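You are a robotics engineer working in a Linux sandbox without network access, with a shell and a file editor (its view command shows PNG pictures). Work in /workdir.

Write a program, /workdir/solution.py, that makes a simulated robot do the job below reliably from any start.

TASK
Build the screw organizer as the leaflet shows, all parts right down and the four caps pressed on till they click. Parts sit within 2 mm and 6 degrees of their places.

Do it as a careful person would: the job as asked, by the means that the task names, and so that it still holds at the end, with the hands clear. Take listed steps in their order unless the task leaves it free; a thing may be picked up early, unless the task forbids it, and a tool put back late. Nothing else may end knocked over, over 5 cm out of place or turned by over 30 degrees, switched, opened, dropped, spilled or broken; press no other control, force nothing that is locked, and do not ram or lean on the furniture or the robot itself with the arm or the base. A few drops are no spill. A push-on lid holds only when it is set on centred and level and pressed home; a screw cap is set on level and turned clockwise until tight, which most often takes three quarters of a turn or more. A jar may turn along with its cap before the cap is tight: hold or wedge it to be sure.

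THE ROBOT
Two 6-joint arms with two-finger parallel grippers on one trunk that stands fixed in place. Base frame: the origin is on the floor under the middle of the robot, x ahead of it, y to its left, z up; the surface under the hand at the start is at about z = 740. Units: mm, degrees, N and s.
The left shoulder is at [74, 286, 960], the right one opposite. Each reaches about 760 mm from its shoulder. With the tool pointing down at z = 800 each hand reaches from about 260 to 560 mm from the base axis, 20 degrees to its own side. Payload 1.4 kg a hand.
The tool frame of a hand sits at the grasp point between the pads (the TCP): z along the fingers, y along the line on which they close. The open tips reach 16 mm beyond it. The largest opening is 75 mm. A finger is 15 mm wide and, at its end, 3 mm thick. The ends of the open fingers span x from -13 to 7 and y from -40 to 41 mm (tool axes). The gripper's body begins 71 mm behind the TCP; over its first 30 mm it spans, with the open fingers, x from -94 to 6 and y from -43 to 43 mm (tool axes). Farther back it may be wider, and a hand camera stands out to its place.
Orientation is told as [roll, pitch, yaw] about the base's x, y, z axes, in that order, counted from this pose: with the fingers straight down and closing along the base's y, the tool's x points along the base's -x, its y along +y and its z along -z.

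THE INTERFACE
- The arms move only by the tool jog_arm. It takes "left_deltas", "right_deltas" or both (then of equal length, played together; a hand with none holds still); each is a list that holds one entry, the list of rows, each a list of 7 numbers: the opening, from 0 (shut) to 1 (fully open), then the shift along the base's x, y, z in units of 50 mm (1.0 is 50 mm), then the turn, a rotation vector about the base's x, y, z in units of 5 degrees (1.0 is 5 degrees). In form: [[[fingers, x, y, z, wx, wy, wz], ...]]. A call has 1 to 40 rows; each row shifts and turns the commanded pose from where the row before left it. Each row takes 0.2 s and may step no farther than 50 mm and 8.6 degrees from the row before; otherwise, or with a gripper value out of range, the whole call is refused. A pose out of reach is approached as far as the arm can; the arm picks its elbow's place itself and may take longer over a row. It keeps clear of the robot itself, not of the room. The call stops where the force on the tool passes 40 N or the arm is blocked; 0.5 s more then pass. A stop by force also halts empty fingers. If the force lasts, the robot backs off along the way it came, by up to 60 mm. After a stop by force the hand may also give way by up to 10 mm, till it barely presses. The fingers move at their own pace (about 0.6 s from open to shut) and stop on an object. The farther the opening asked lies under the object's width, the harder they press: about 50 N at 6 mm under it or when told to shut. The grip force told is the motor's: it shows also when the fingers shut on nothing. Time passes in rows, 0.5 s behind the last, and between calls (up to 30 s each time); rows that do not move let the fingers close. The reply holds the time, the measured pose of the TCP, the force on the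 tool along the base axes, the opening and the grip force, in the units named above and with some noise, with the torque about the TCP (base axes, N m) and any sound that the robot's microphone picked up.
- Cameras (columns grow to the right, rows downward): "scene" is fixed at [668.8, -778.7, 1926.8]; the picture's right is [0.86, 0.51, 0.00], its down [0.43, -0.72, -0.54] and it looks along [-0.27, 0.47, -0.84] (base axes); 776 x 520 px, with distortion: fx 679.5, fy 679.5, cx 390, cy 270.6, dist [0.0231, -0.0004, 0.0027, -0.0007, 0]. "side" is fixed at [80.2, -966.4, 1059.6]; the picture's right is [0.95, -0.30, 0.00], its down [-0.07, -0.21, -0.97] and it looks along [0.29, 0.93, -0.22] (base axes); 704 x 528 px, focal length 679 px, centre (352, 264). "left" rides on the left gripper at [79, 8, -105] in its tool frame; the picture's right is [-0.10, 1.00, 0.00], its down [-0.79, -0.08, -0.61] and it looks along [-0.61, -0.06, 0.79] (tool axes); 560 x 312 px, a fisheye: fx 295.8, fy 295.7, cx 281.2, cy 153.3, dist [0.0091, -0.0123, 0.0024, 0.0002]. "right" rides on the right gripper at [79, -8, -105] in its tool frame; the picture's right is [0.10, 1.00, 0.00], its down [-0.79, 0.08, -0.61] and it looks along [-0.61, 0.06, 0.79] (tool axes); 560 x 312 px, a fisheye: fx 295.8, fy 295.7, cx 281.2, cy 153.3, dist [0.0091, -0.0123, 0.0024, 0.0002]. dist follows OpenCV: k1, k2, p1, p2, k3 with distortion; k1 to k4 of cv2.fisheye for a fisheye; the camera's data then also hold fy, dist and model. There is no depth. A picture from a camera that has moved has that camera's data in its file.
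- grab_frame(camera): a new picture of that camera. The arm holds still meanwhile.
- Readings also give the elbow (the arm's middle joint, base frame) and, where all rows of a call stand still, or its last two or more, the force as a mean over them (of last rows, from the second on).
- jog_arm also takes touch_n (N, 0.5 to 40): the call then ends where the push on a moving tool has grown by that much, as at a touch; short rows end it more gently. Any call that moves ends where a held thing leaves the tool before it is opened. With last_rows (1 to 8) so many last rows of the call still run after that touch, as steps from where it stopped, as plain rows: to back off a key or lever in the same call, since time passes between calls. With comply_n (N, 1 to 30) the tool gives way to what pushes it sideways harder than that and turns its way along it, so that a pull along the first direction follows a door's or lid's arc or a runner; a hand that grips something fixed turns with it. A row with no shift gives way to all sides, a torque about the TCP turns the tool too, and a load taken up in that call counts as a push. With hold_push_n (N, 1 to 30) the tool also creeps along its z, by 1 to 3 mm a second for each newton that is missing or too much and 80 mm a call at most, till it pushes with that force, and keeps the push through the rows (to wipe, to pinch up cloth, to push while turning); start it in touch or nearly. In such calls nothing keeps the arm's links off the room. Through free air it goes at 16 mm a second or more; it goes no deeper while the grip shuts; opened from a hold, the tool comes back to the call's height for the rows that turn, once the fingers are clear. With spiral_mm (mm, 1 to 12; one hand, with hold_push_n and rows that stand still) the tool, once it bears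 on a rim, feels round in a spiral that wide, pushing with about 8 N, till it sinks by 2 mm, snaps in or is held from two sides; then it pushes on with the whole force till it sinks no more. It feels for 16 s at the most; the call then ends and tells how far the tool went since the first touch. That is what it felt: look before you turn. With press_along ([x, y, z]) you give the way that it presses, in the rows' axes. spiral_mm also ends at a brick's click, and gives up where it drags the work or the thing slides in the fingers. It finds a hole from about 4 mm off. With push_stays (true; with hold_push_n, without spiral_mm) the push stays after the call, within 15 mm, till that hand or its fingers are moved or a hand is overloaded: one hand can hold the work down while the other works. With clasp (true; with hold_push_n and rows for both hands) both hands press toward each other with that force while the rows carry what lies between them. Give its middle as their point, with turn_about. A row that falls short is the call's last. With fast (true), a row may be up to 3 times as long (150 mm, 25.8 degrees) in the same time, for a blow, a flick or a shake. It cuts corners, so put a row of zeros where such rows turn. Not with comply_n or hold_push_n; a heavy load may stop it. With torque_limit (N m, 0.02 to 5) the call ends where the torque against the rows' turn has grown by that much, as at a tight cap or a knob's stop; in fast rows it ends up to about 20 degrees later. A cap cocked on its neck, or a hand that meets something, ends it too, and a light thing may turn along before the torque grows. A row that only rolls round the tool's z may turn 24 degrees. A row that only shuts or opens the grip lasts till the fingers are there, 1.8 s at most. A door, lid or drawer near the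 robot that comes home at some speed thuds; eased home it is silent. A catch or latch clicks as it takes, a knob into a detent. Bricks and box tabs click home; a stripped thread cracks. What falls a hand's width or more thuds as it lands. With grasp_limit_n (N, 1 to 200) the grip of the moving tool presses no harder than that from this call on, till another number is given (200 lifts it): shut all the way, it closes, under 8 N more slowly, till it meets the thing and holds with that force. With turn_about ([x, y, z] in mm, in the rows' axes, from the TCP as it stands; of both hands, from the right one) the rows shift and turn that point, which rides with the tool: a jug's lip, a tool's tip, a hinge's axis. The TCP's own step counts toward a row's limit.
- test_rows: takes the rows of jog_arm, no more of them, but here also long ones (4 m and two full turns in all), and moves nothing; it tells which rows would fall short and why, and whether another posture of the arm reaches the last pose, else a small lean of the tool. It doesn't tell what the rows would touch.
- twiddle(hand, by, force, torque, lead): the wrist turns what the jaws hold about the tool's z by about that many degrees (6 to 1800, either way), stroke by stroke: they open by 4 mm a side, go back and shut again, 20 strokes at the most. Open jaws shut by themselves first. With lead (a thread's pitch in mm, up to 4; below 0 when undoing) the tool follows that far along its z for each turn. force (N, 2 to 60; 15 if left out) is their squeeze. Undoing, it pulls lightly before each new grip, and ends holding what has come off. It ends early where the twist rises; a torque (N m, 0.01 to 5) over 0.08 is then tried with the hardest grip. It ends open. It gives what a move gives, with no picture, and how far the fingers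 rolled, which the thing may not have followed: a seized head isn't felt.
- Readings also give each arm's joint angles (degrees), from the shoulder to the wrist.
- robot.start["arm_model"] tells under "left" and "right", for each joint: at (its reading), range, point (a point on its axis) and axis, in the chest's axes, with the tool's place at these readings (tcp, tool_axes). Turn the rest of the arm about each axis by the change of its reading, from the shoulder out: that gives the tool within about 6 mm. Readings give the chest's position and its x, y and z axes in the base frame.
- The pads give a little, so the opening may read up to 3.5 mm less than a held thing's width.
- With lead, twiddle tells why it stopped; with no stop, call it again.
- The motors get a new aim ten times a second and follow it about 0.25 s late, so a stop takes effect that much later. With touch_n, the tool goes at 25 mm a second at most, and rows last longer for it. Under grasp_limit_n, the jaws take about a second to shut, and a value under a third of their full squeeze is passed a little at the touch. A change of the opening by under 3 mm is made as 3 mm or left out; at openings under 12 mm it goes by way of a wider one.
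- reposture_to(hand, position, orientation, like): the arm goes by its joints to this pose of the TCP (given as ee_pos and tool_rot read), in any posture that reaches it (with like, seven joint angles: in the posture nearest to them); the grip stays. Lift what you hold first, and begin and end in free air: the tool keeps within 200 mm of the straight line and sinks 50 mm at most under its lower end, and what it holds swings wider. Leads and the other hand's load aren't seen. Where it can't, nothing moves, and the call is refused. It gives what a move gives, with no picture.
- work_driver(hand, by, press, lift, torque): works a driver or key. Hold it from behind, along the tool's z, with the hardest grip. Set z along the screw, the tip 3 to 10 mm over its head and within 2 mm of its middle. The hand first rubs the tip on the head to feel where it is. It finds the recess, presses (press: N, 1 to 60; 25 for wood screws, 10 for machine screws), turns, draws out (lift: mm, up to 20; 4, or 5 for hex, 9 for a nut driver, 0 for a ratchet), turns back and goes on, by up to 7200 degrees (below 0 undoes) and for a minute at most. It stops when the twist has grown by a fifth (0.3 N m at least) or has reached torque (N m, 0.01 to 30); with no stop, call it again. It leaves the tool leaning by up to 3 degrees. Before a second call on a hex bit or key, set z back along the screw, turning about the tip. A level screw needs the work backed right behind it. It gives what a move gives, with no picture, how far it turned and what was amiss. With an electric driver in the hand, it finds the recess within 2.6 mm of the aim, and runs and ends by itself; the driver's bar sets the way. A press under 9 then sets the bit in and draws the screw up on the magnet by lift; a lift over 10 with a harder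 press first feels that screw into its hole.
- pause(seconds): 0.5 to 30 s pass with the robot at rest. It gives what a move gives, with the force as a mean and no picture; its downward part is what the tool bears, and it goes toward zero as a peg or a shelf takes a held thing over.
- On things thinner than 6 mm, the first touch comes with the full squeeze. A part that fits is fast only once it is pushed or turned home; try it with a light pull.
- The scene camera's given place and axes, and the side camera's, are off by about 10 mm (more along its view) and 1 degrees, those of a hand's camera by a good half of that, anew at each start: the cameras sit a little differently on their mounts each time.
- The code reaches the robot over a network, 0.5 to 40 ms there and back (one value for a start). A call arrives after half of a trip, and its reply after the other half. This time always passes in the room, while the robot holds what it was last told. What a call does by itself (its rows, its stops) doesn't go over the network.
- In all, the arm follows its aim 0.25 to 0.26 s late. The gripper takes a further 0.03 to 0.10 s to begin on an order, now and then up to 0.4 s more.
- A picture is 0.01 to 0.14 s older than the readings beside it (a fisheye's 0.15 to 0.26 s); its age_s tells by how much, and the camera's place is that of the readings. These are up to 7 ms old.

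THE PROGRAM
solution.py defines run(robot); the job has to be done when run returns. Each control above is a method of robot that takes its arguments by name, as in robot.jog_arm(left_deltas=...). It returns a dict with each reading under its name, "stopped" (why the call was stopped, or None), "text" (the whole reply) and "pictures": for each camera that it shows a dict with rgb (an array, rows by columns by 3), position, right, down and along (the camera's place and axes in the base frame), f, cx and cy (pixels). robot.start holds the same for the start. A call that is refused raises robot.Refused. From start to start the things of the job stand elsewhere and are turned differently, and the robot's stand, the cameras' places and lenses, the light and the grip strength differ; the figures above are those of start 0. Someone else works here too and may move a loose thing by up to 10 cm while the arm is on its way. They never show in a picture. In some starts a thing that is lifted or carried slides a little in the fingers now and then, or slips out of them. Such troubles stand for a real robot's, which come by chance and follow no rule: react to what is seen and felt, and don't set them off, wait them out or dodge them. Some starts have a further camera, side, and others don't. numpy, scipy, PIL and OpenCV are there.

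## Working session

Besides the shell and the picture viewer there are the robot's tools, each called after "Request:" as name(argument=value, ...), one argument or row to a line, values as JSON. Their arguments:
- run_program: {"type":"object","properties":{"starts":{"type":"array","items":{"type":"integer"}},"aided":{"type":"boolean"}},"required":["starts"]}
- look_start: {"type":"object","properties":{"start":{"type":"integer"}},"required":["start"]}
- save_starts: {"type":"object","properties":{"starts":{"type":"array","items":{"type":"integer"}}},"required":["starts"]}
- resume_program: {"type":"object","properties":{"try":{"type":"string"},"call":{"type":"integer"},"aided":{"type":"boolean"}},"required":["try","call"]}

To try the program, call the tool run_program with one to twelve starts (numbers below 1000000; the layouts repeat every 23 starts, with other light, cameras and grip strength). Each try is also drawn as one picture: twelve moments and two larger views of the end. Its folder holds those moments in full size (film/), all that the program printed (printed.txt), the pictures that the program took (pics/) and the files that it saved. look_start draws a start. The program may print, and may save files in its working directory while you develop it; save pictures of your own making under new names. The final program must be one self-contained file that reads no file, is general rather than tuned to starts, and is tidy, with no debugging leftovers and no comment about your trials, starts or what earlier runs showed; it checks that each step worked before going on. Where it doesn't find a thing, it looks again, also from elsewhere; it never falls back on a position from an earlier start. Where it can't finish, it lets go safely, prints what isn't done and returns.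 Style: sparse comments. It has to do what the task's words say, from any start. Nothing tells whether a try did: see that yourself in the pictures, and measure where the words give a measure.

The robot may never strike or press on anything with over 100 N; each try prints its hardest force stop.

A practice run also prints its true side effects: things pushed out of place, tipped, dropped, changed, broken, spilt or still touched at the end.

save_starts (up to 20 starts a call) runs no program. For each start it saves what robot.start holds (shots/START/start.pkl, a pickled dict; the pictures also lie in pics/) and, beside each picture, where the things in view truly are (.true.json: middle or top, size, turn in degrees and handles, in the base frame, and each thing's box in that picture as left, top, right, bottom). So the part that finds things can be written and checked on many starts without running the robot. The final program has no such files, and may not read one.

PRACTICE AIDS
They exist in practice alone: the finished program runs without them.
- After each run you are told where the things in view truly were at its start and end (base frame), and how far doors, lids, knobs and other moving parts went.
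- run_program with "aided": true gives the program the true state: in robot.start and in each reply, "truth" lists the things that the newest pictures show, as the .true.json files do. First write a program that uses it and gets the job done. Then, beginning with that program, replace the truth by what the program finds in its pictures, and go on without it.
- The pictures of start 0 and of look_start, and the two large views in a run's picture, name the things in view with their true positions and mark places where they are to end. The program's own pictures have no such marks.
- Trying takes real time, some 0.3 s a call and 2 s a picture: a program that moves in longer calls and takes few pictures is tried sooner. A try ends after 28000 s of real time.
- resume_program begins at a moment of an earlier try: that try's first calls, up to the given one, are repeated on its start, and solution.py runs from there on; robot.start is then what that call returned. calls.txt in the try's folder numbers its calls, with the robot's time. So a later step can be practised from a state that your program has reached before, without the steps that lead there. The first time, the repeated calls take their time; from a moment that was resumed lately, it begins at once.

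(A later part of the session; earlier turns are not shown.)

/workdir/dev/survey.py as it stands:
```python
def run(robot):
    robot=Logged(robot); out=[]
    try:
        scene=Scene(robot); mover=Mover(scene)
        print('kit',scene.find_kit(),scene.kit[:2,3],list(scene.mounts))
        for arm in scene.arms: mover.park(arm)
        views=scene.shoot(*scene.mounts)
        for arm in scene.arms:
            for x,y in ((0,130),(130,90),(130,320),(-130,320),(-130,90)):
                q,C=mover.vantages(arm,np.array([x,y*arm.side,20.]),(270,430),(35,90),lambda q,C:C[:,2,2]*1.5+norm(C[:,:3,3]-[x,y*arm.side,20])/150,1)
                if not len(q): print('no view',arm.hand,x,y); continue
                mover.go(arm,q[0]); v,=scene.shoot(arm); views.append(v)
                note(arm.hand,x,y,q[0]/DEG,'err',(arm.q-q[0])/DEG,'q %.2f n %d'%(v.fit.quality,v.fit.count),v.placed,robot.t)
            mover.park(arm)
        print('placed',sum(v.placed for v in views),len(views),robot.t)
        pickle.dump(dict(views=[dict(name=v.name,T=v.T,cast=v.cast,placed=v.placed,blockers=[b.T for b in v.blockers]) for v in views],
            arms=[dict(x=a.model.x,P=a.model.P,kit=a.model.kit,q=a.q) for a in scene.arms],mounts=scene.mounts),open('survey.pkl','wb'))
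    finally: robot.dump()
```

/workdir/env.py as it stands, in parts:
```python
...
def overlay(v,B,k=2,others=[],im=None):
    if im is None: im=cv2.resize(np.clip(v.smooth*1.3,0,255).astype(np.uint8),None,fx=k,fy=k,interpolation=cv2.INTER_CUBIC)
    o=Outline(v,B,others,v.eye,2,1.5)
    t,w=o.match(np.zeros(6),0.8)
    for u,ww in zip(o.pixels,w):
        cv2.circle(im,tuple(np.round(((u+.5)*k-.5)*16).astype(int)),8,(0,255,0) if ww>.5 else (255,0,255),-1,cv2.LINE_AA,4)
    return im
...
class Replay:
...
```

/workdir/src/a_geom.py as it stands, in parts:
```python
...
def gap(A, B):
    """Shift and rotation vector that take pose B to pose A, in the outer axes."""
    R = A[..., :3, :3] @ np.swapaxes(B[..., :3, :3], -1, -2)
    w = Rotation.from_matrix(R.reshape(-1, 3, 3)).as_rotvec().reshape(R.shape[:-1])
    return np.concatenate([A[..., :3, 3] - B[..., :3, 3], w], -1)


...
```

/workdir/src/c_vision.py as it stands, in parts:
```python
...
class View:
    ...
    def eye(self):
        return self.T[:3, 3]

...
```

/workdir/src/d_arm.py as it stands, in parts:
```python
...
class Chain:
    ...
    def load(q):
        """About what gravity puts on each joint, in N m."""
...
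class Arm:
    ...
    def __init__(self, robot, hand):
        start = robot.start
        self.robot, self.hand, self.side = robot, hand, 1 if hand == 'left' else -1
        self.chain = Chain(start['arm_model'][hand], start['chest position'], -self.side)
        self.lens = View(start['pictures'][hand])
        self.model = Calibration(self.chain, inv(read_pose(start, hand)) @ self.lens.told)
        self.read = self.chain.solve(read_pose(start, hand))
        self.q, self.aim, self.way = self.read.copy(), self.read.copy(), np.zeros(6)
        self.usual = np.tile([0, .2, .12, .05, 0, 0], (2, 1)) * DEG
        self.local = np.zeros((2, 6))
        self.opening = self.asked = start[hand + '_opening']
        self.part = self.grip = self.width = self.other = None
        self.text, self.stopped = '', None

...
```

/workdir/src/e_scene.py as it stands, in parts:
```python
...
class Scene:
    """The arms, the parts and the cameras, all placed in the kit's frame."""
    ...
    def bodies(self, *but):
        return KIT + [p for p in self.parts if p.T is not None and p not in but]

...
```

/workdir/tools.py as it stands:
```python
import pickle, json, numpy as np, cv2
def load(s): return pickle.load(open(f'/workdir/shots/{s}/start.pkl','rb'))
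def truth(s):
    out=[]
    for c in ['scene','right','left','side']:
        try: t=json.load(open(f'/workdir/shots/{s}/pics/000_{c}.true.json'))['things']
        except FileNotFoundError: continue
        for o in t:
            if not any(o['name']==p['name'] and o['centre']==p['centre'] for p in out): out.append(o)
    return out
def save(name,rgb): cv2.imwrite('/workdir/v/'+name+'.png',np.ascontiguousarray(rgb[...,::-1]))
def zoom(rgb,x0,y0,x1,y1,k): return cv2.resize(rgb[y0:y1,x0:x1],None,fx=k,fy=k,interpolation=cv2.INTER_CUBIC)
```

Request:
run_program(
  starts=[1,2,3,6,7,10,13,15,17,20,21,22],
)

```text
start 1: the program ran to its end; ended at 41 s after 28 calls; force stops 0; side effects: none; picture: runs/007_start1/film.png
truly, at the start (base frame, mm): corner post middle [335.0, 280.0, 775.0], turned -55.0 degrees; corner post middle [318.0, 218.0, 775.0], turned -136.0 degrees; corner post middle [674.0, 363.0, 775.0], turned -144.0 degrees; corner post middle [633.0, 208.0, 775.0], turned 93.0 degrees; long wall middle [582.0, 340.0, 778.0], turned -90.0 degrees; long wall middle [524.0, 340.0, 778.0], turned -90.0 degrees; short wall middle [466.0, 340.0, 778.0], turned -90.0 degrees; short wall middle [408.0, 340.0, 778.0], turned -90.0 degrees; long divider middle [524.0, -280.0, 777.0], turned -90.0 degrees; cross divider middle [408.0, -280.0, 775.0], turned -90.0 degrees; long divider middle [582.0, -280.0, 777.0], turned -90.0 degrees; cross divider middle [466.0, -280.0, 775.0], turned -90.0 degrees; post cap middle [330.0, -171.0, 751.0], turned 134.0 degrees; post cap middle [467.0, -167.0, 760.0], turned -118.0 degrees; post cap middle [524.0, -138.0, 762.0], turned -90.0 degrees; post cap middle [636.0, -101.0, 751.0], turned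 52.0 degrees
truly, at the end (base frame, mm): corner post middle [335.0, 280.0, 775.0], turned -55.0 degrees; corner post middle [318.0, 218.0, 775.0], turned -136.0 degrees; corner post middle [674.0, 363.0, 775.0], turned -144.0 degrees; corner post middle [633.0, 208.0, 775.0], turned 93.0 degrees; long wall middle [582.0, 340.0, 778.0], turned -90.0 degrees; long wall middle [524.0, 340.0, 778.0], turned -90.0 degrees; short wall middle [466.0, 340.0, 778.0], turned -90.0 degrees; short wall middle [408.0, 340.0, 778.0], turned -90.0 degrees; long divider middle [524.0, -280.0, 777.0], turned -90.0 degrees; cross divider middle [408.0, -280.0, 775.0], turned -90.0 degrees; long divider middle [582.0, -280.0, 777.0], turned -90.0 degrees; cross divider middle [466.0, -280.0, 775.0], turned -90.0 degrees; post cap middle [330.0, -171.0, 751.0], turned 134.0 degrees; post cap middle [467.0, -167.0, 760.0], turned -118.0 degrees; post cap middle [524.0, -138.0, 762.0], turned -90.0 degrees; post cap middle [636.0, -101.0, 751.0], turned 52.0 degrees
kit True [490.  65.] ['scene', 'side']
placed 12 12 40.9

start 2: the program ran to its end; ended at 41 s after 28 calls; force stops 0; side effects: none; picture: runs/007_start2/film.png
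truly, at the start (base frame, mm): corner post middle [312.0, 330.0, 775.0], turned -35.0 degrees; corner post middle [281.0, 403.0, 752.0], turned 86.0 degrees; corner post middle [584.0, 404.0, 775.0], turned -62.0 degrees; corner post middle [580.0, 222.0, 775.0], turned 31.0 degrees; long wall middle [532.0, 340.0, 778.0], turned -90.0 degrees; long wall middle [474.0, 340.0, 778.0], turned -90.0 degrees; short wall middle [416.0, 340.0, 778.0], turned -90.0 degrees; short wall middle [358.0, 340.0, 778.0], turned -90.0 degrees; long divider middle [474.0, -280.0, 777.0], turned -90.0 degrees; cross divider middle [358.0, -280.0, 775.0], turned -90.0 degrees; long divider middle [532.0, -280.0, 777.0], turned -90.0 degrees; cross divider middle [416.0, -280.0, 775.0], turned -90.0 degrees; post cap middle [302.0, -153.0, 751.0], turned 97.0 degrees; post cap middle [386.0, -171.0, 760.0], turned -178.0 degrees; post cap middle [474.0, -138.0, 762.0], turned -90.0 degrees; post cap middle [581.0, -110.0, 751.0], turned -32.0 degrees
truly, at the end (base frame, mm): corner post middle [312.0, 330.0, 775.0], turned -35.0 degrees; corner post middle [281.0, 403.0, 752.0], turned 86.0 degrees; corner post middle [584.0, 404.0, 775.0], turned -62.0 degrees; corner post middle [580.0, 222.0, 775.0], turned 31.0 degrees; long wall middle [532.0, 340.0, 778.0], turned -90.0 degrees; long wall middle [474.0, 340.0, 778.0], turned -90.0 degrees; short wall middle [416.0, 340.0, 778.0], turned -90.0 degrees; short wall middle [358.0, 340.0, 778.0], turned -90.0 degrees; long divider middle [474.0, -280.0, 777.0], turned -90.0 degrees; cross divider middle [358.0, -280.0, 775.0], turned -90.0 degrees; long divider middle [532.0, -280.0, 777.0], turned -90.0 degrees; cross divider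 middle [416.0, -280.0, 775.0], turned -90.0 degrees; post cap middle [302.0, -153.0, 751.0], turned 97.0 degrees; post cap middle [386.0, -171.0, 760.0], turned -178.0 degrees; post cap middle [474.0, -138.0, 762.0], turned -90.0 degrees; post cap middle [581.0, -110.0, 751.0], turned -32.0 degrees
kit True [440.  10.] ['scene', 'side']
placed 12 12 41.2

start 3: the program ran to its end; ended at 41 s after 28 calls; force stops 0; side effects: none; picture: runs/007_start3/film.png
truly, at the start (base frame, mm): corner post middle [305.0, 175.0, 775.0], turned -76.0 degrees; corner post middle [280.0, -198.0, 752.0], turned 92.0 degrees; corner post middle [474.0, 98.0, 785.0], turned -90.0 degrees; corner post middle [623.0, 225.0, 775.0], turned 164.0 degrees; long wall middle [532.0, 240.0, 778.0], turned -90.0 degrees; long wall middle [474.0, 240.0, 778.0], turned -90.0 degrees; short wall middle [416.0, 240.0, 778.0], turned -90.0 degrees; short wall middle [358.0, 240.0, 778.0], turned -90.0 degrees; long divider middle [474.0, -380.0, 777.0], turned -90.0 degrees; cross divider middle [358.0, -380.0, 775.0], turned -90.0 degrees; long divider middle [532.0, -380.0, 777.0], turned -90.0 degrees; cross divider middle [416.0, -380.0, 775.0], turned -90.0 degrees; post cap middle [273.0, -271.0, 751.0], turned -148.0 degrees; post cap middle [408.0, -215.0, 760.0], turned 67.0 degrees; post cap middle [474.0, -238.0, 762.0], turned -90.0 degrees; post cap middle [532.0, -238.0, 762.0], turned -90.0 degrees
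truly, at the end (base frame, mm): corner post middle [305.0, 175.0, 775.0], turned -76.0 degrees; corner post middle [280.0, -198.0, 752.0], turned 92.0 degrees; corner post middle [474.0, 98.0, 785.0], turned -90.0 degrees; corner post middle [623.0, 225.0, 775.0], turned 164.0 degrees; long wall middle [532.0, 240.0, 778.0], turned -90.0 degrees; long wall middle [474.0, 240.0, 778.0], turned -90.0 degrees; short wall middle [416.0, 240.0, 778.0], turned -90.0 degrees; short wall middle [358.0, 240.0, 778.0], turned -90.0 degrees; long divider middle [474.0, -380.0, 777.0], turned -90.0 degrees; cross divider middle [358.0, -380.0, 775.0], turned -90.0 degrees; long divider middle [532.0, -380.0, 777.0], turned -90.0 degrees; cross divider middle [416.0, -380.0, 775.0], turned -90.0 degrees; post cap middle [273.0, -271.0, 751.0], turned -148.0 degrees; post cap middle [408.0, -215.0, 760.0], turned 67.0 degrees; post cap middle [474.0, -238.0, 762.0], turned -90.0 degrees; post cap middle [532.0, -238.0, 762.0], turned -90.0 degrees
kit True [460. -85.] ['scene', 'side']
placed 12 12 41.4

start 6: the program crashed; ended at 1 s after 3 calls; force stops 0; side effects: none; picture: runs/007_start6/film.png
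truly, at the start (base frame, mm): corner post middle [277.0, 296.0, 752.0], turned -170.0 degrees; corner post middle [280.0, 126.0, 775.0], turned 78.0 degrees; corner post middle [609.0, 220.0, 752.0], turned 64.0 degrees; corner post middle [603.0, 158.0, 752.0], turned 92.0 degrees; long wall middle [532.0, 240.0, 778.0], turned -90.0 degrees; long wall middle [474.0, 240.0, 778.0], turned -90.0 degrees; short wall middle [416.0, 240.0, 778.0], turned -90.0 degrees; short wall middle [358.0, 240.0, 778.0], turned -90.0 degrees; long divider middle [474.0, -380.0, 777.0], turned -90.0 degrees; cross divider middle [358.0, -380.0, 775.0], turned -90.0 degrees; long divider middle [532.0, -380.0, 777.0], turned -90.0 degrees; cross divider middle [416.0, -380.0, 775.0], turned -90.0 degrees; post cap middle [306.0, -305.0, 751.0], turned 33.0 degrees; post cap middle [415.0, -263.0, 760.0], turned 1.0 degrees; post cap middle [485.0, -215.0, 760.0], turned -173.0 degrees; post cap middle [532.0, -238.0, 762.0], turned -90.0 degrees
truly, at the end (base frame, mm): corner post middle [277.0, 296.0, 752.0], turned -170.0 degrees; corner post middle [280.0, 126.0, 775.0], turned 78.0 degrees; corner post middle [609.0, 220.0, 752.0], turned 64.0 degrees; corner post middle [603.0, 158.0, 752.0], turned 92.0 degrees; long wall middle [532.0, 240.0, 778.0], turned -90.0 degrees; long wall middle [474.0, 240.0, 778.0], turned -90.0 degrees; short wall middle [416.0, 240.0, 778.0], turned -90.0 degrees; short wall middle [358.0, 240.0, 778.0], turned -90.0 degrees; long divider middle [474.0, -380.0, 777.0], turned -90.0 degrees; cross divider middle [358.0, -380.0, 775.0], turned -90.0 degrees; long divider middle [532.0, -380.0, 777.0], turned -90.0 degrees; cross divider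 middle [416.0, -380.0, 775.0], turned -90.0 degrees; post cap middle [306.0, -305.0, 751.0], turned 33.0 degrees; post cap middle [415.0, -263.0, 760.0], turned 1.0 degrees; post cap middle [485.0, -215.0, 760.0], turned -173.0 degrees; post cap middle [532.0, -238.0, 762.0], turned -90.0 degrees
kit True [420. -85.] ['scene', 'side']
Traceback (most recent call last):
  File "solution.py", line 1272, in run
    for arm in scene.arms: mover.park(arm)
                           ~~~~~~~~~~^^^^^
  File "solution.py", line 1207, in park
    self.go_alone(arm, parked(arm))
    ~~~~~~~~~~~~~^^^^^^^^^^^^^^^^^^
  File "solution.py", line 1196, in go_alone
    self._drive(arm, self.route(arm, goal))
    ~~~~~~~~~~~^^^^^^^^^^^^^^^^^^^^^^^^^^^^
  File "solution.py", line 1202, in _drive
    if not arm.travel(way):
           ~~~~~~~~~~^^^^^
  File "solution.py", line 917, in travel
    return self.follow(resample(dense, rows, ease(int(rows[-1] + 2.5)) * rows[-1]), hold, **options)
           ~~~~~~~~~~~^^^^^^^^^^^^^^^^^^^^^^^^^^^^^^^^^^^^^^^^^^^^^^^^^^^^^^^^^^^^^^^^^^^^^^^^^^^^^^
  File "solution.py", line 901, in follow
    read = self.send(aims, **options)
  File "solution.py", line 863, in send
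    reply = self.robot.jog_arm(**{self.hand + '_deltas': deltas}, **options)
  File "solution.py", line 1248, in call
    try: r=f(**kw)
           ~^^^^^^
Refused: 1.0013333333333332 is not a number from 0 to 1

start 7: the program ran to its end; ended at 45 s after 28 calls; force stops 0; side effects: none; picture: runs/007_start7/film.png
truly, at the start (base frame, mm): corner post middle [411.0, -270.0, 775.0], turned -50.0 degrees; corner post middle [376.0, -317.0, 775.0], turned -169.0 degrees; corner post middle [718.0, 123.0, 775.0], turned 177.0 degrees; corner post middle [678.0, 43.0, 775.0], turned 84.0 degrees; long wall middle [632.0, 90.0, 778.0], turned -90.0 degrees; long wall middle [574.0, 90.0, 778.0], turned -90.0 degrees; short wall middle [516.0, 90.0, 778.0], turned -90.0 degrees; short wall middle [458.0, 90.0, 778.0], turned -90.0 degrees; long divider middle [574.0, -530.0, 777.0], turned -90.0 degrees; cross divider middle [458.0, -530.0, 775.0], turned -90.0 degrees; long divider middle [632.0, -530.0, 777.0], turned -90.0 degrees; cross divider middle [516.0, -530.0, 775.0], turned -90.0 degrees; post cap middle [458.0, -388.0, 762.0], turned -90.0 degrees; post cap middle [516.0, -388.0, 762.0], turned -90.0 degrees; post cap middle [574.0, -388.0, 762.0], turned -90.0 degrees; post cap middle [670.0, -321.0, 751.0], turned 174.0 degrees
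truly, at the end (base frame, mm): corner post middle [411.0, -270.0, 775.0], turned -50.0 degrees; corner post middle [376.0, -317.0, 775.0], turned -169.0 degrees; corner post middle [718.0, 123.0, 775.0], turned 177.0 degrees; corner post middle [678.0, 43.0, 775.0], turned 84.0 degrees; long wall middle [632.0, 90.0, 778.0], turned -90.0 degrees; long wall middle [574.0, 90.0, 778.0], turned -90.0 degrees; short wall middle [516.0, 90.0, 778.0], turned -90.0 degrees; short wall middle [458.0, 90.0, 778.0], turned -90.0 degrees; long divider middle [574.0, -530.0, 777.0], turned -90.0 degrees; cross divider middle [458.0, -530.0, 775.0], turned -90.0 degrees; long divider middle [632.0, -530.0, 777.0], turned -90.0 degrees; cross divider middle [516.0, -530.0, 775.0], turned -90.0 degrees; post cap middle [458.0, -388.0, 762.0], turned -90.0 degrees; post cap middle [516.0, -388.0, 762.0], turned -90.0 degrees; post cap middle [574.0, -388.0, 762.0], turned -90.0 degrees; post cap middle [670.0, -321.0, 751.0], turned 174.0 degrees
kit True [ 550. -225.] ['scene', 'side']
placed 12 12 45.3

start 10: the program ran to its end; ended at 45 s after 28 calls; force stops 0; side effects: none; picture: runs/007_start10/film.png
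truly, at the start (base frame, mm): corner post middle [401.0, -246.0, 775.0], turned -129.0 degrees; corner post middle [398.0, 144.0, 775.0], turned 155.0 degrees; corner post middle [669.0, 42.0, 775.0], turned -163.0 degrees; corner post middle [716.0, 18.0, 775.0], turned -154.0 degrees; long wall middle [632.0, 90.0, 778.0], turned -90.0 degrees; long wall middle [574.0, 90.0, 778.0], turned -90.0 degrees; short wall middle [516.0, 90.0, 778.0], turned -90.0 degrees; short wall middle [458.0, 90.0, 778.0], turned -90.0 degrees; long divider middle [574.0, -530.0, 777.0], turned -90.0 degrees; cross divider middle [458.0, -530.0, 775.0], turned -90.0 degrees; long divider middle [632.0, -530.0, 777.0], turned -90.0 degrees; cross divider middle [516.0, -530.0, 775.0], turned -90.0 degrees; post cap middle [409.0, -436.0, 751.0], turned 87.0 degrees; post cap middle [516.0, -388.0, 762.0], turned -90.0 degrees; post cap middle [574.0, -388.0, 762.0], turned -90.0 degrees; post cap middle [678.0, -367.0, 751.0], turned 172.0 degrees
truly, at the end (base frame, mm): corner post middle [401.0, -246.0, 775.0], turned -129.0 degrees; corner post middle [398.0, 144.0, 775.0], turned 155.0 degrees; corner post middle [669.0, 42.0, 775.0], turned -163.0 degrees; corner post middle [716.0, 18.0, 775.0], turned -154.0 degrees; long wall middle [632.0, 90.0, 778.0], turned -90.0 degrees; long wall middle [574.0, 90.0, 778.0], turned -90.0 degrees; short wall middle [516.0, 90.0, 778.0], turned -90.0 degrees; short wall middle [458.0, 90.0, 778.0], turned -90.0 degrees; long divider middle [574.0, -530.0, 777.0], turned -90.0 degrees; cross divider middle [458.0, -530.0, 775.0], turned -90.0 degrees; long divider middle [632.0, -530.0, 777.0], turned -90.0 degrees; cross divider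 middle [516.0, -530.0, 775.0], turned -90.0 degrees; post cap middle [409.0, -436.0, 751.0], turned 87.0 degrees; post cap middle [516.0, -388.0, 762.0], turned -90.0 degrees; post cap middle [574.0, -388.0, 762.0], turned -90.0 degrees; post cap middle [678.0, -367.0, 751.0], turned 172.0 degrees
kit True [ 540. -215.] ['scene', 'side']
placed 12 12 45.5

start 13: the program ran to its end; ended at 41 s after 28 calls; force stops 0; side effects: none; picture: runs/007_start13/film.png
truly, at the start (base frame, mm): corner post middle [403.0, 386.0, 784.0], turned 55.0 degrees; corner post middle [428.0, 182.0, 784.0], turned 100.0 degrees; corner post middle [612.0, 274.0, 775.0], turned -4.0 degrees; corner post middle [588.0, 193.0, 775.0], turned -176.0 degrees; long wall middle [532.0, 290.0, 778.0], turned -90.0 degrees; long wall middle [474.0, 290.0, 778.0], turned -90.0 degrees; short wall middle [416.0, 290.0, 778.0], turned -90.0 degrees; short wall middle [358.0, 290.0, 778.0], turned -90.0 degrees; long divider middle [474.0, -330.0, 777.0], turned -90.0 degrees; cross divider middle [358.0, -330.0, 775.0], turned -90.0 degrees; long divider middle [532.0, -330.0, 777.0], turned -90.0 degrees; cross divider middle [416.0, -330.0, 775.0], turned -90.0 degrees; post cap middle [320.0, -181.0, 751.0], turned -172.0 degrees; post cap middle [416.0, -188.0, 762.0], turned -90.0 degrees; post cap middle [474.0, -188.0, 762.0], turned -90.0 degrees; post cap middle [619.0, -167.0, 751.0], turned 169.0 degrees
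truly, at the end (base frame, mm): corner post middle [403.0, 386.0, 784.0], turned 55.0 degrees; corner post middle [428.0, 182.0, 784.0], turned 100.0 degrees; corner post middle [612.0, 274.0, 775.0], turned -4.0 degrees; corner post middle [588.0, 193.0, 775.0], turned -176.0 degrees; long wall middle [532.0, 290.0, 778.0], turned -90.0 degrees; long wall middle [474.0, 290.0, 778.0], turned -90.0 degrees; short wall middle [416.0, 290.0, 778.0], turned -90.0 degrees; short wall middle [358.0, 290.0, 778.0], turned -90.0 degrees; long divider middle [474.0, -330.0, 777.0], turned -90.0 degrees; cross divider middle [358.0, -330.0, 775.0], turned -90.0 degrees; long divider middle [532.0, -330.0, 777.0], turned -90.0 degrees; cross divider middle [416.0, -330.0, 775.0], turned -90.0 degrees; post cap middle [320.0, -181.0, 751.0], turned -172.0 degrees; post cap middle [416.0, -188.0, 762.0], turned -90.0 degrees; post cap middle [474.0, -188.0, 762.0], turned -90.0 degrees; post cap middle [619.0, -167.0, 751.0], turned 169.0 degrees
kit True [455. -50.] ['scene', 'side']
placed 12 12 40.5

start 15: the program crashed; ended at 1 s after 3 calls; force stops 0; side effects: none; picture: runs/007_start15/film.png
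truly, at the start (base frame, mm): corner post middle [632.0, -25.0, 756.0], turned 28.0 degrees; corner post middle [324.0, 147.0, 775.0], turned -41.0 degrees; corner post middle [655.0, 332.0, 775.0], turned -31.0 degrees; corner post middle [630.0, 246.0, 775.0], turned -125.0 degrees; long wall middle [582.0, 340.0, 778.0], turned -90.0 degrees; long wall middle [524.0, 340.0, 778.0], turned -90.0 degrees; short wall middle [466.0, 340.0, 778.0], turned -90.0 degrees; short wall middle [408.0, 340.0, 778.0], turned -90.0 degrees; long divider middle [524.0, -280.0, 777.0], turned -90.0 degrees; cross divider middle [408.0, -280.0, 775.0], turned -90.0 degrees; long divider middle [582.0, -280.0, 777.0], turned -90.0 degrees; cross divider middle [466.0, -280.0, 775.0], turned -90.0 degrees; post cap middle [353.0, -184.0, 751.0], turned -121.0 degrees; post cap middle [466.0, -138.0, 762.0], turned -90.0 degrees; post cap middle [524.0, -138.0, 762.0], turned -90.0 degrees; post cap middle [652.0, -78.0, 755.0], turned 168.0 degrees
truly, at the end (base frame, mm): corner post middle [632.0, -25.0, 756.0], turned 28.0 degrees; corner post middle [324.0, 147.0, 775.0], turned -41.0 degrees; corner post middle [655.0, 332.0, 775.0], turned -31.0 degrees; corner post middle [630.0, 246.0, 775.0], turned -125.0 degrees; long wall middle [582.0, 340.0, 778.0], turned -90.0 degrees; long wall middle [524.0, 340.0, 778.0], turned -90.0 degrees; short wall middle [466.0, 340.0, 778.0], turned -90.0 degrees; short wall middle [408.0, 340.0, 778.0], turned -90.0 degrees; long divider middle [524.0, -280.0, 777.0], turned -90.0 degrees; cross divider middle [408.0, -280.0, 775.0], turned -90.0 degrees; long divider middle [582.0, -280.0, 777.0], turned -90.0 degrees; cross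 divider middle [466.0, -280.0, 775.0], turned -90.0 degrees; post cap middle [353.0, -184.0, 751.0], turned -121.0 degrees; post cap middle [466.0, -138.0, 762.0], turned -90.0 degrees; post cap middle [524.0, -138.0, 762.0], turned -90.0 degrees; post cap middle [652.0, -78.0, 755.0], turned 168.0 degrees
kit True [490.  35.] ['scene', 'side']
Traceback (most recent call last):
  File "solution.py", line 1272, in run
    for arm in scene.arms: mover.park(arm)
                           ~~~~~~~~~~^^^^^
  File "solution.py", line 1207, in park
    self.go_alone(arm, parked(arm))
    ~~~~~~~~~~~~~^^^^^^^^^^^^^^^^^^
  File "solution.py", line 1196, in go_alone
    self._drive(arm, self.route(arm, goal))
    ~~~~~~~~~~~^^^^^^^^^^^^^^^^^^^^^^^^^^^^
  File "solution.py", line 1202, in _drive
    if not arm.travel(way):
           ~~~~~~~~~~^^^^^
  File "solution.py", line 917, in travel
    return self.follow(resample(dense, rows, ease(int(rows[-1] + 2.5)) * rows[-1]), hold, **options)
           ~~~~~~~~~~~^^^^^^^^^^^^^^^^^^^^^^^^^^^^^^^^^^^^^^^^^^^^^^^^^^^^^^^^^^^^^^^^^^^^^^^^^^^^^^
  File "solution.py", line 901, in follow
    read = self.send(aims, **options)
  File "solution.py", line 863, in send
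    reply = self.robot.jog_arm(**{self.hand + '_deltas': deltas}, **options)
  File "solution.py", line 1248, in call
    try: r=f(**kw)
           ~^^^^^^
Refused: 1.0013333333333332 is not a number from 0 to 1

start 17: the program ran to its end; ended at 42 s after 28 calls; force stops 0; side effects: none; picture: runs/007_start17/film.png
truly, at the start (base frame, mm): corner post middle [339.0, 204.0, 761.0], turned -114.0 degrees; corner post middle [207.0, 302.0, 752.0], turned -93.0 degrees; corner post middle [572.0, 263.0, 775.0], turned -77.0 degrees; corner post middle [519.0, 177.0, 775.0], turned 162.0 degrees; long wall middle [482.0, 290.0, 778.0], turned -90.0 degrees; long wall middle [424.0, 290.0, 778.0], turned -90.0 degrees; short wall middle [366.0, 290.0, 778.0], turned -90.0 degrees; short wall middle [308.0, 291.0, 778.0], turned -90.0 degrees; long divider middle [424.0, -330.0, 777.0], turned -90.0 degrees; cross divider middle [308.0, -330.0, 775.0], turned -90.0 degrees; long divider middle [482.0, -330.0, 777.0], turned -90.0 degrees; cross divider middle [366.0, -330.0, 775.0], turned -90.0 degrees; post cap middle [224.0, -259.0, 751.0], turned 149.0 degrees; post cap middle [366.0, -188.0, 762.0], turned -90.0 degrees; post cap middle [424.0, -188.0, 762.0], turned -90.0 degrees; post cap middle [531.0, -165.0, 751.0], turned 152.0 degrees
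truly, at the end (base frame, mm): corner post middle [339.0, 204.0, 761.0], turned -114.0 degrees; corner post middle [207.0, 302.0, 752.0], turned -93.0 degrees; corner post middle [572.0, 263.0, 775.0], turned -77.0 degrees; corner post middle [519.0, 177.0, 775.0], turned 162.0 degrees; long wall middle [482.0, 290.0, 778.0], turned -90.0 degrees; long wall middle [424.0, 290.0, 778.0], turned -90.0 degrees; short wall middle [366.0, 290.0, 778.0], turned -90.0 degrees; short wall middle [308.0, 291.0, 778.0], turned -90.0 degrees; long divider middle [424.0, -330.0, 777.0], turned -90.0 degrees; cross divider middle [308.0, -330.0, 775.0], turned -90.0 degrees; long divider middle [482.0, -330.0, 777.0], turned -90.0 degrees; cross divider middle [366.0, -330.0, 775.0], turned -90.0 degrees; post cap middle [224.0, -259.0, 751.0], turned 149.0 degrees; post cap middle [366.0, -188.0, 762.0], turned -90.0 degrees; post cap middle [424.0, -188.0, 762.0], turned -90.0 degrees; post cap middle [531.0, -165.0, 751.0], turned 152.0 degrees
kit True [385. -20.] ['scene', 'side']
placed 12 12 42.1

start 20: the program ran to its end; ended at 45 s after 28 calls; force stops 0; side effects: none; picture: runs/007_start20/film.png
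truly, at the start (base frame, mm): corner post middle [370.0, -391.0, 775.0], turned -85.0 degrees; corner post middle [383.0, -265.0, 775.0], turned -46.0 degrees; corner post middle [574.0, -52.0, 785.0], turned -90.0 degrees; corner post middle [687.0, -8.0, 775.0], turned 126.0 degrees; long wall middle [632.0, 90.0, 778.0], turned -90.0 degrees; long wall middle [574.0, 90.0, 778.0], turned -90.0 degrees; short wall middle [516.0, 90.0, 778.0], turned -90.0 degrees; short wall middle [458.0, 90.0, 778.0], turned -90.0 degrees; long divider middle [574.0, -530.0, 777.0], turned -90.0 degrees; cross divider middle [458.0, -530.0, 775.0], turned -90.0 degrees; long divider middle [632.0, -530.0, 777.0], turned -90.0 degrees; cross divider middle [516.0, -530.0, 775.0], turned -90.0 degrees; post cap middle [392.0, -340.0, 751.0], turned -68.0 degrees; post cap middle [487.0, -419.0, 760.0], turned -94.0 degrees; post cap middle [574.0, -388.0, 762.0], turned -90.0 degrees; post cap middle [682.0, -302.0, 751.0], turned 27.0 degrees
truly, at the end (base frame, mm): corner post middle [370.0, -391.0, 775.0], turned -85.0 degrees; corner post middle [383.0, -265.0, 775.0], turned -46.0 degrees; corner post middle [574.0, -52.0, 785.0], turned -90.0 degrees; corner post middle [687.0, -8.0, 775.0], turned 126.0 degrees; long wall middle [632.0, 90.0, 778.0], turned -90.0 degrees; long wall middle [574.0, 90.0, 778.0], turned -90.0 degrees; short wall middle [516.0, 90.0, 778.0], turned -90.0 degrees; short wall middle [458.0, 90.0, 778.0], turned -90.0 degrees; long divider middle [574.0, -530.0, 777.0], turned -90.0 degrees; cross divider middle [458.0, -530.0, 775.0], turned -90.0 degrees; long divider middle [632.0, -530.0, 777.0], turned -90.0 degrees; cross divider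 middle [516.0, -530.0, 775.0], turned -90.0 degrees; post cap middle [392.0, -340.0, 751.0], turned -68.0 degrees; post cap middle [487.0, -419.0, 760.0], turned -94.0 degrees; post cap middle [574.0, -388.0, 762.0], turned -90.0 degrees; post cap middle [682.0, -302.0, 751.0], turned 27.0 degrees
kit True [ 560. -200.] ['scene', 'side']
placed 12 12 44.7

start 21: the program ran to its end; ended at 43 s after 28 calls; force stops 0; side effects: none; picture: runs/007_start21/film.png
truly, at the start (base frame, mm): corner post middle [391.0, 282.0, 784.0], turned 72.0 degrees; corner post middle [286.0, -267.0, 775.0], turned 118.0 degrees; corner post middle [616.0, 125.0, 775.0], turned -158.0 degrees; corner post middle [611.0, 200.0, 775.0], turned 147.0 degrees; long wall middle [532.0, 190.0, 778.0], turned -90.0 degrees; long wall middle [474.0, 190.0, 778.0], turned -90.0 degrees; short wall middle [416.0, 190.0, 778.0], turned -90.0 degrees; short wall middle [358.0, 190.0, 778.0], turned -90.0 degrees; long divider middle [474.0, -430.0, 777.0], turned -90.0 degrees; cross divider middle [358.0, -430.0, 775.0], turned -90.0 degrees; long divider middle [532.0, -430.0, 777.0], turned -90.0 degrees; cross divider middle [416.0, -430.0, 775.0], turned -90.0 degrees; post cap middle [321.0, -214.0, 751.0], turned -124.0 degrees; post cap middle [392.0, -327.0, 760.0], turned 154.0 degrees; post cap middle [474.0, -288.0, 762.0], turned -90.0 degrees; post cap middle [566.0, -247.0, 751.0], turned -1.0 degrees
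truly, at the end (base frame, mm): corner post middle [391.0, 282.0, 784.0], turned 72.0 degrees; corner post middle [286.0, -267.0, 775.0], turned 118.0 degrees; corner post middle [616.0, 125.0, 775.0], turned -158.0 degrees; corner post middle [611.0, 200.0, 775.0], turned 147.0 degrees; long wall middle [532.0, 190.0, 778.0], turned -90.0 degrees; long wall middle [474.0, 190.0, 778.0], turned -90.0 degrees; short wall middle [416.0, 190.0, 778.0], turned -90.0 degrees; short wall middle [358.0, 190.0, 778.0], turned -90.0 degrees; long divider middle [474.0, -430.0, 777.0], turned -90.0 degrees; cross divider middle [358.0, -430.0, 775.0], turned -90.0 degrees; long divider middle [532.0, -430.0, 777.0], turned -90.0 degrees; cross divider middle [416.0, -430.0, 775.0], turned -90.0 degrees; post cap middle [321.0, -214.0, 751.0], turned -124.0 degrees; post cap middle [392.0, -327.0, 760.0], turned 154.0 degrees; post cap middle [474.0, -288.0, 762.0], turned -90.0 degrees; post cap middle [566.0, -247.0, 751.0], turned -1.0 degrees
kit True [ 440. -110.] ['scene', 'side']
placed 10 12 42.9

start 22: the program ran to its end; ended at 47 s after 28 calls; force stops 0; side effects: none; picture: runs/007_start22/film.png
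truly, at the start (base frame, mm): corner post middle [514.0, 93.0, 784.0], turned 21.0 degrees; corner post middle [391.0, -222.0, 775.0], turned 49.0 degrees; corner post middle [691.0, 183.0, 775.0], turned 69.0 degrees; corner post middle [699.0, 54.0, 752.0], turned 72.0 degrees; long wall middle [632.0, 190.0, 778.0], turned -90.0 degrees; long wall middle [574.0, 190.0, 778.0], turned -90.0 degrees; short wall middle [516.0, 190.0, 778.0], turned -90.0 degrees; short wall middle [458.0, 190.0, 778.0], turned -90.0 degrees; long divider middle [574.0, -430.0, 777.0], turned -90.0 degrees; cross divider middle [458.0, -430.0, 775.0], turned -90.0 degrees; long divider middle [632.0, -430.0, 777.0], turned -90.0 degrees; cross divider middle [516.0, -430.0, 775.0], turned -90.0 degrees; post cap middle [420.0, -271.0, 751.0], turned 125.0 degrees; post cap middle [516.0, -288.0, 762.0], turned -90.0 degrees; post cap middle [574.0, -288.0, 762.0], turned -90.0 degrees; post cap middle [632.0, -288.0, 762.0], turned -90.0 degrees
truly, at the end (base frame, mm): corner post middle [514.0, 93.0, 784.0], turned 21.0 degrees; corner post middle [391.0, -222.0, 775.0], turned 49.0 degrees; corner post middle [691.0, 183.0, 775.0], turned 69.0 degrees; corner post middle [699.0, 54.0, 752.0], turned 72.0 degrees; long wall middle [632.0, 190.0, 778.0], turned -90.0 degrees; long wall middle [574.0, 190.0, 778.0], turned -90.0 degrees; short wall middle [516.0, 190.0, 778.0], turned -90.0 degrees; short wall middle [458.0, 190.0, 778.0], turned -90.0 degrees; long divider middle [574.0, -430.0, 777.0], turned -90.0 degrees; cross divider middle [458.0, -430.0, 775.0], turned -90.0 degrees; long divider middle [632.0, -430.0, 777.0], turned -90.0 degrees; cross divider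 middle [516.0, -430.0, 775.0], turned -90.0 degrees; post cap middle [420.0, -271.0, 751.0], turned 125.0 degrees; post cap middle [516.0, -288.0, 762.0], turned -90.0 degrees; post cap middle [574.0, -288.0, 762.0], turned -90.0 degrees; post cap middle [632.0, -288.0, 762.0], turned -90.0 degrees
kit True [ 550. -110.] ['scene', 'side']
placed 12 12 47.2
```

```bash
cd /workdir && sed -i "s/self.opening = self.asked = start\[hand + '_opening'\]/self.opening = self.asked = min(start[hand + '_opening'], FULL_OPEN)/" src/d_arm.py && cat runs/007_start21/dev.txt runs/007_start7/dev.txt; python - <<'EOF'
import pickle
S,c=pickle.load(open('/workdir/runs/007_start21/log.pkl','rb'))
print([r['text'] for n,k,r in c if n=='jog_arm'][3])
EOF
```

```text
left 0 130 [-16.17  37.65  85.49  53.4   34.6  -89.74] err [-0.03  0.41  0.52 -0.19 -0.35 -0.06] q 0.22 n 866 False 10.1
left 130 90 [-15.16  64.19  40.31  63.57  38.61 -92.77] err [ 0.05  0.42  0.48 -0.06 -0.01  0.01] q 0.00 n 0 False 12.7
left 130 320 [  4.52  61.94  39.01  79.88  28.29 -97.89] err [ 0.26  0.41 -0.38  0.35  0.01 -0.1 ] q 0.62 n 744 True 15.3
left -130 320 [ -0.38  15.9  114.75  61.25  20.73 -59.2 ] err [-0.12 -0.22  0.51 -0.09 -0.14  0.29] q 0.69 n 1082 True 19.4
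left -130 90 [-25.67  29.88 105.48  44.55  41.96 -82.74] err [ 0.01  0.37 -0.09 -0.19 -0.3  -0.33] q 0.60 n 1019 True 21.9
right 0 130 [-15.79  43.88  76.39  78.06 -32.53  43.13] err [-0.01  0.36  0.06  0.12  0.36 -0.11] q 0.67 n 1062 True 29.1
right 130 90 [ -6.56  64.06  38.13  79.54 -30.43  76.1 ] err [ 0.13  1.06 -1.11  0.95  0.06 -0.12] q 0.69 n 961 True 31.5
right 130 320 [-34.44  54.71  57.31  64.53 -35.93 103.86] err [ 0.03  0.79 -0.05 -0.08  0.21  0.02] q 0.62 n 1270 True 34.4
right -130 320 [-52.24  33.04  95.45  73.14 -21.25  55.22] err [ 0.16  0.58 -0.27  0.56  0.24  0.02] q 0.70 n 894 True 37.0
right -130 90 [ -5.37  21.58 110.89  63.83 -22.71  56.45] err [ 0.15  0.14  0.45 -0.26 -0.2   0.38] q 0.63 n 1007 True 39.7
left 0 130 [-42.99  28.52  99.29  13.27 -12.4   89.14] err [-0.27  0.39  0.38  0.04 -0.2  -0.27] q 0.69 n 1174 True 11.3
left 130 90 [-31.98  33.    97.1   -1.55  -4.16 102.31] err [0.05 0.26 0.48 0.06 0.02 0.13] q 0.76 n 1431 True 13.6
left 130 320 [-24.19  31.44 108.13  -6.23 -17.29 105.56] err [-0.01  0.38  0.13  0.35  0.31  0.04] q 0.63 n 736 True 15.6
left -130 320 [-52.96  13.87 124.88  25.3  -36.24 101.58] err [ 0.38  0.43  0.31 -0.02  0.52  0.1 ] q 0.73 n 1152 True 18.1
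left -130 90 [-63.79  36.02  83.96  38.12 -28.41 110.95] err [-0.23  0.02  1.13 -0.63 -0.04 -0.02] q 0.63 n 1446 True 20.6
right 0 130 [-23.99  42.43  74.86  58.46 -31.19  94.45] err [-0.13  0.57  0.16  0.21  0.33 -0.07] q 0.63 n 911 True 31.6
right 130 90 [-21.38  65.79  47.94  53.54 -48.1   93.19] err [ 0.09  0.72 -0.48  0.64  0.57  0.24] q 0.73 n 887 True 33.8
right 130 320 [-34.01  57.65  52.3   45.36 -31.05 101.27] err [-0.16  0.75 -0.29  0.34  0.05  0.04] q 0.67 n 1144 True 36.1
right -130 320 [-53.88  39.26  82.76  63.97 -30.89  78.75] err [-0.    0.5  -0.26  0.51  0.03 -0.07] q 0.68 n 684 True 38.8
right -130 90 [-27.12  44.95  78.75  80.25 -32.49  67.03] err [0.06 0.23 0.19 0.18 0.06 0.03] q 0.72 n 927 True 41.2
time_s: 12.7
left_ee_pos: [552.3, 25.6, 892.8]
left_tool_rot: [-11.8, 38.5, 69.9]
left_ft_force: [-12.6, 1.9, -0.7]
left_ft_torque: [0.05, -0.12, -0.01]
left_opening: 75.0
left_gripper_force: 0.0
left_joint angles: [14.9, 64.5, 0.0, 41.1, 63.3, 51.3, 92.9]
left_elbow: [310.1, 233.0, 1074.2]
right_ee_pos: [330.3, -412.3, 1031.1]
right_tool_rot: [-0.6, -15.8, -22.0]
right_ft_force: [0.3, 0.4, -1.3]
right_ft_torque: [0.06, 0.01, -0.09]
right_opening: 75.0
right_gripper_force: 0.0
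right_joint angles: [-22.2, 0.5, 0.0, 91.7, 72.0, 90.5, -0.2]
right_elbow: [80.9, -307.8, 1223.9]
left joints allow a turn about the tool's z of: [10.0, -20.0]
chest position: [-0.1, 0.0, 959.9]
chest axes: [[1.0, 0.0, 0.0], [0.0, 1.0, 0.0], [0.0, 0.0, 1.0]]
```

```bash
cd /workdir && cat > t25.py <<'EOF'
from env import *
exec(open('dev/survey.py').read())
note=print
R=Replay('runs/007_start21'); R.dump=lambda:0; Logged=lambda r:r
mk=match_kit
def match_kit(view,*a):
    r=mk(view,*a); print('match',view.name,r[0],gap(r[1],np.eye(4))*[1,1,1,57,57,57]); return r
ims=[]
pl=Scene._place
def _place(self,arm,view):
    pl(self,arm,view); ims.append(overlay(view,self.bodies(),1.4))
    if len(ims)==4: save('a',np.vstack([np.hstack(ims[:2]),np.hstack(ims[2:])])); sys.exit()
Scene._place=_place
os.chdir('/tmp'); run(R)
EOF
python t25.py
```

```text
kit True [ 440. -110.] ['scene', 'side']
left 0 130 [-16.17  37.65  85.49  53.4   34.6  -89.74] err [-0.03  0.41  0.52 -0.19 -0.35 -0.06] q 0.22 n 866 False 10.1
left 130 90 [-15.16  64.19  40.31  63.57  38.61 -92.77] err [ 0.05  0.42  0.48 -0.06 -0.01  0.01] q 0.00 n 0 False 12.7
left 130 320 [  4.52  61.94  39.01  79.88  28.29 -97.89] err [ 0.26  0.41 -0.38  0.35  0.01 -0.1 ] q 0.62 n 744 True 15.3
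```

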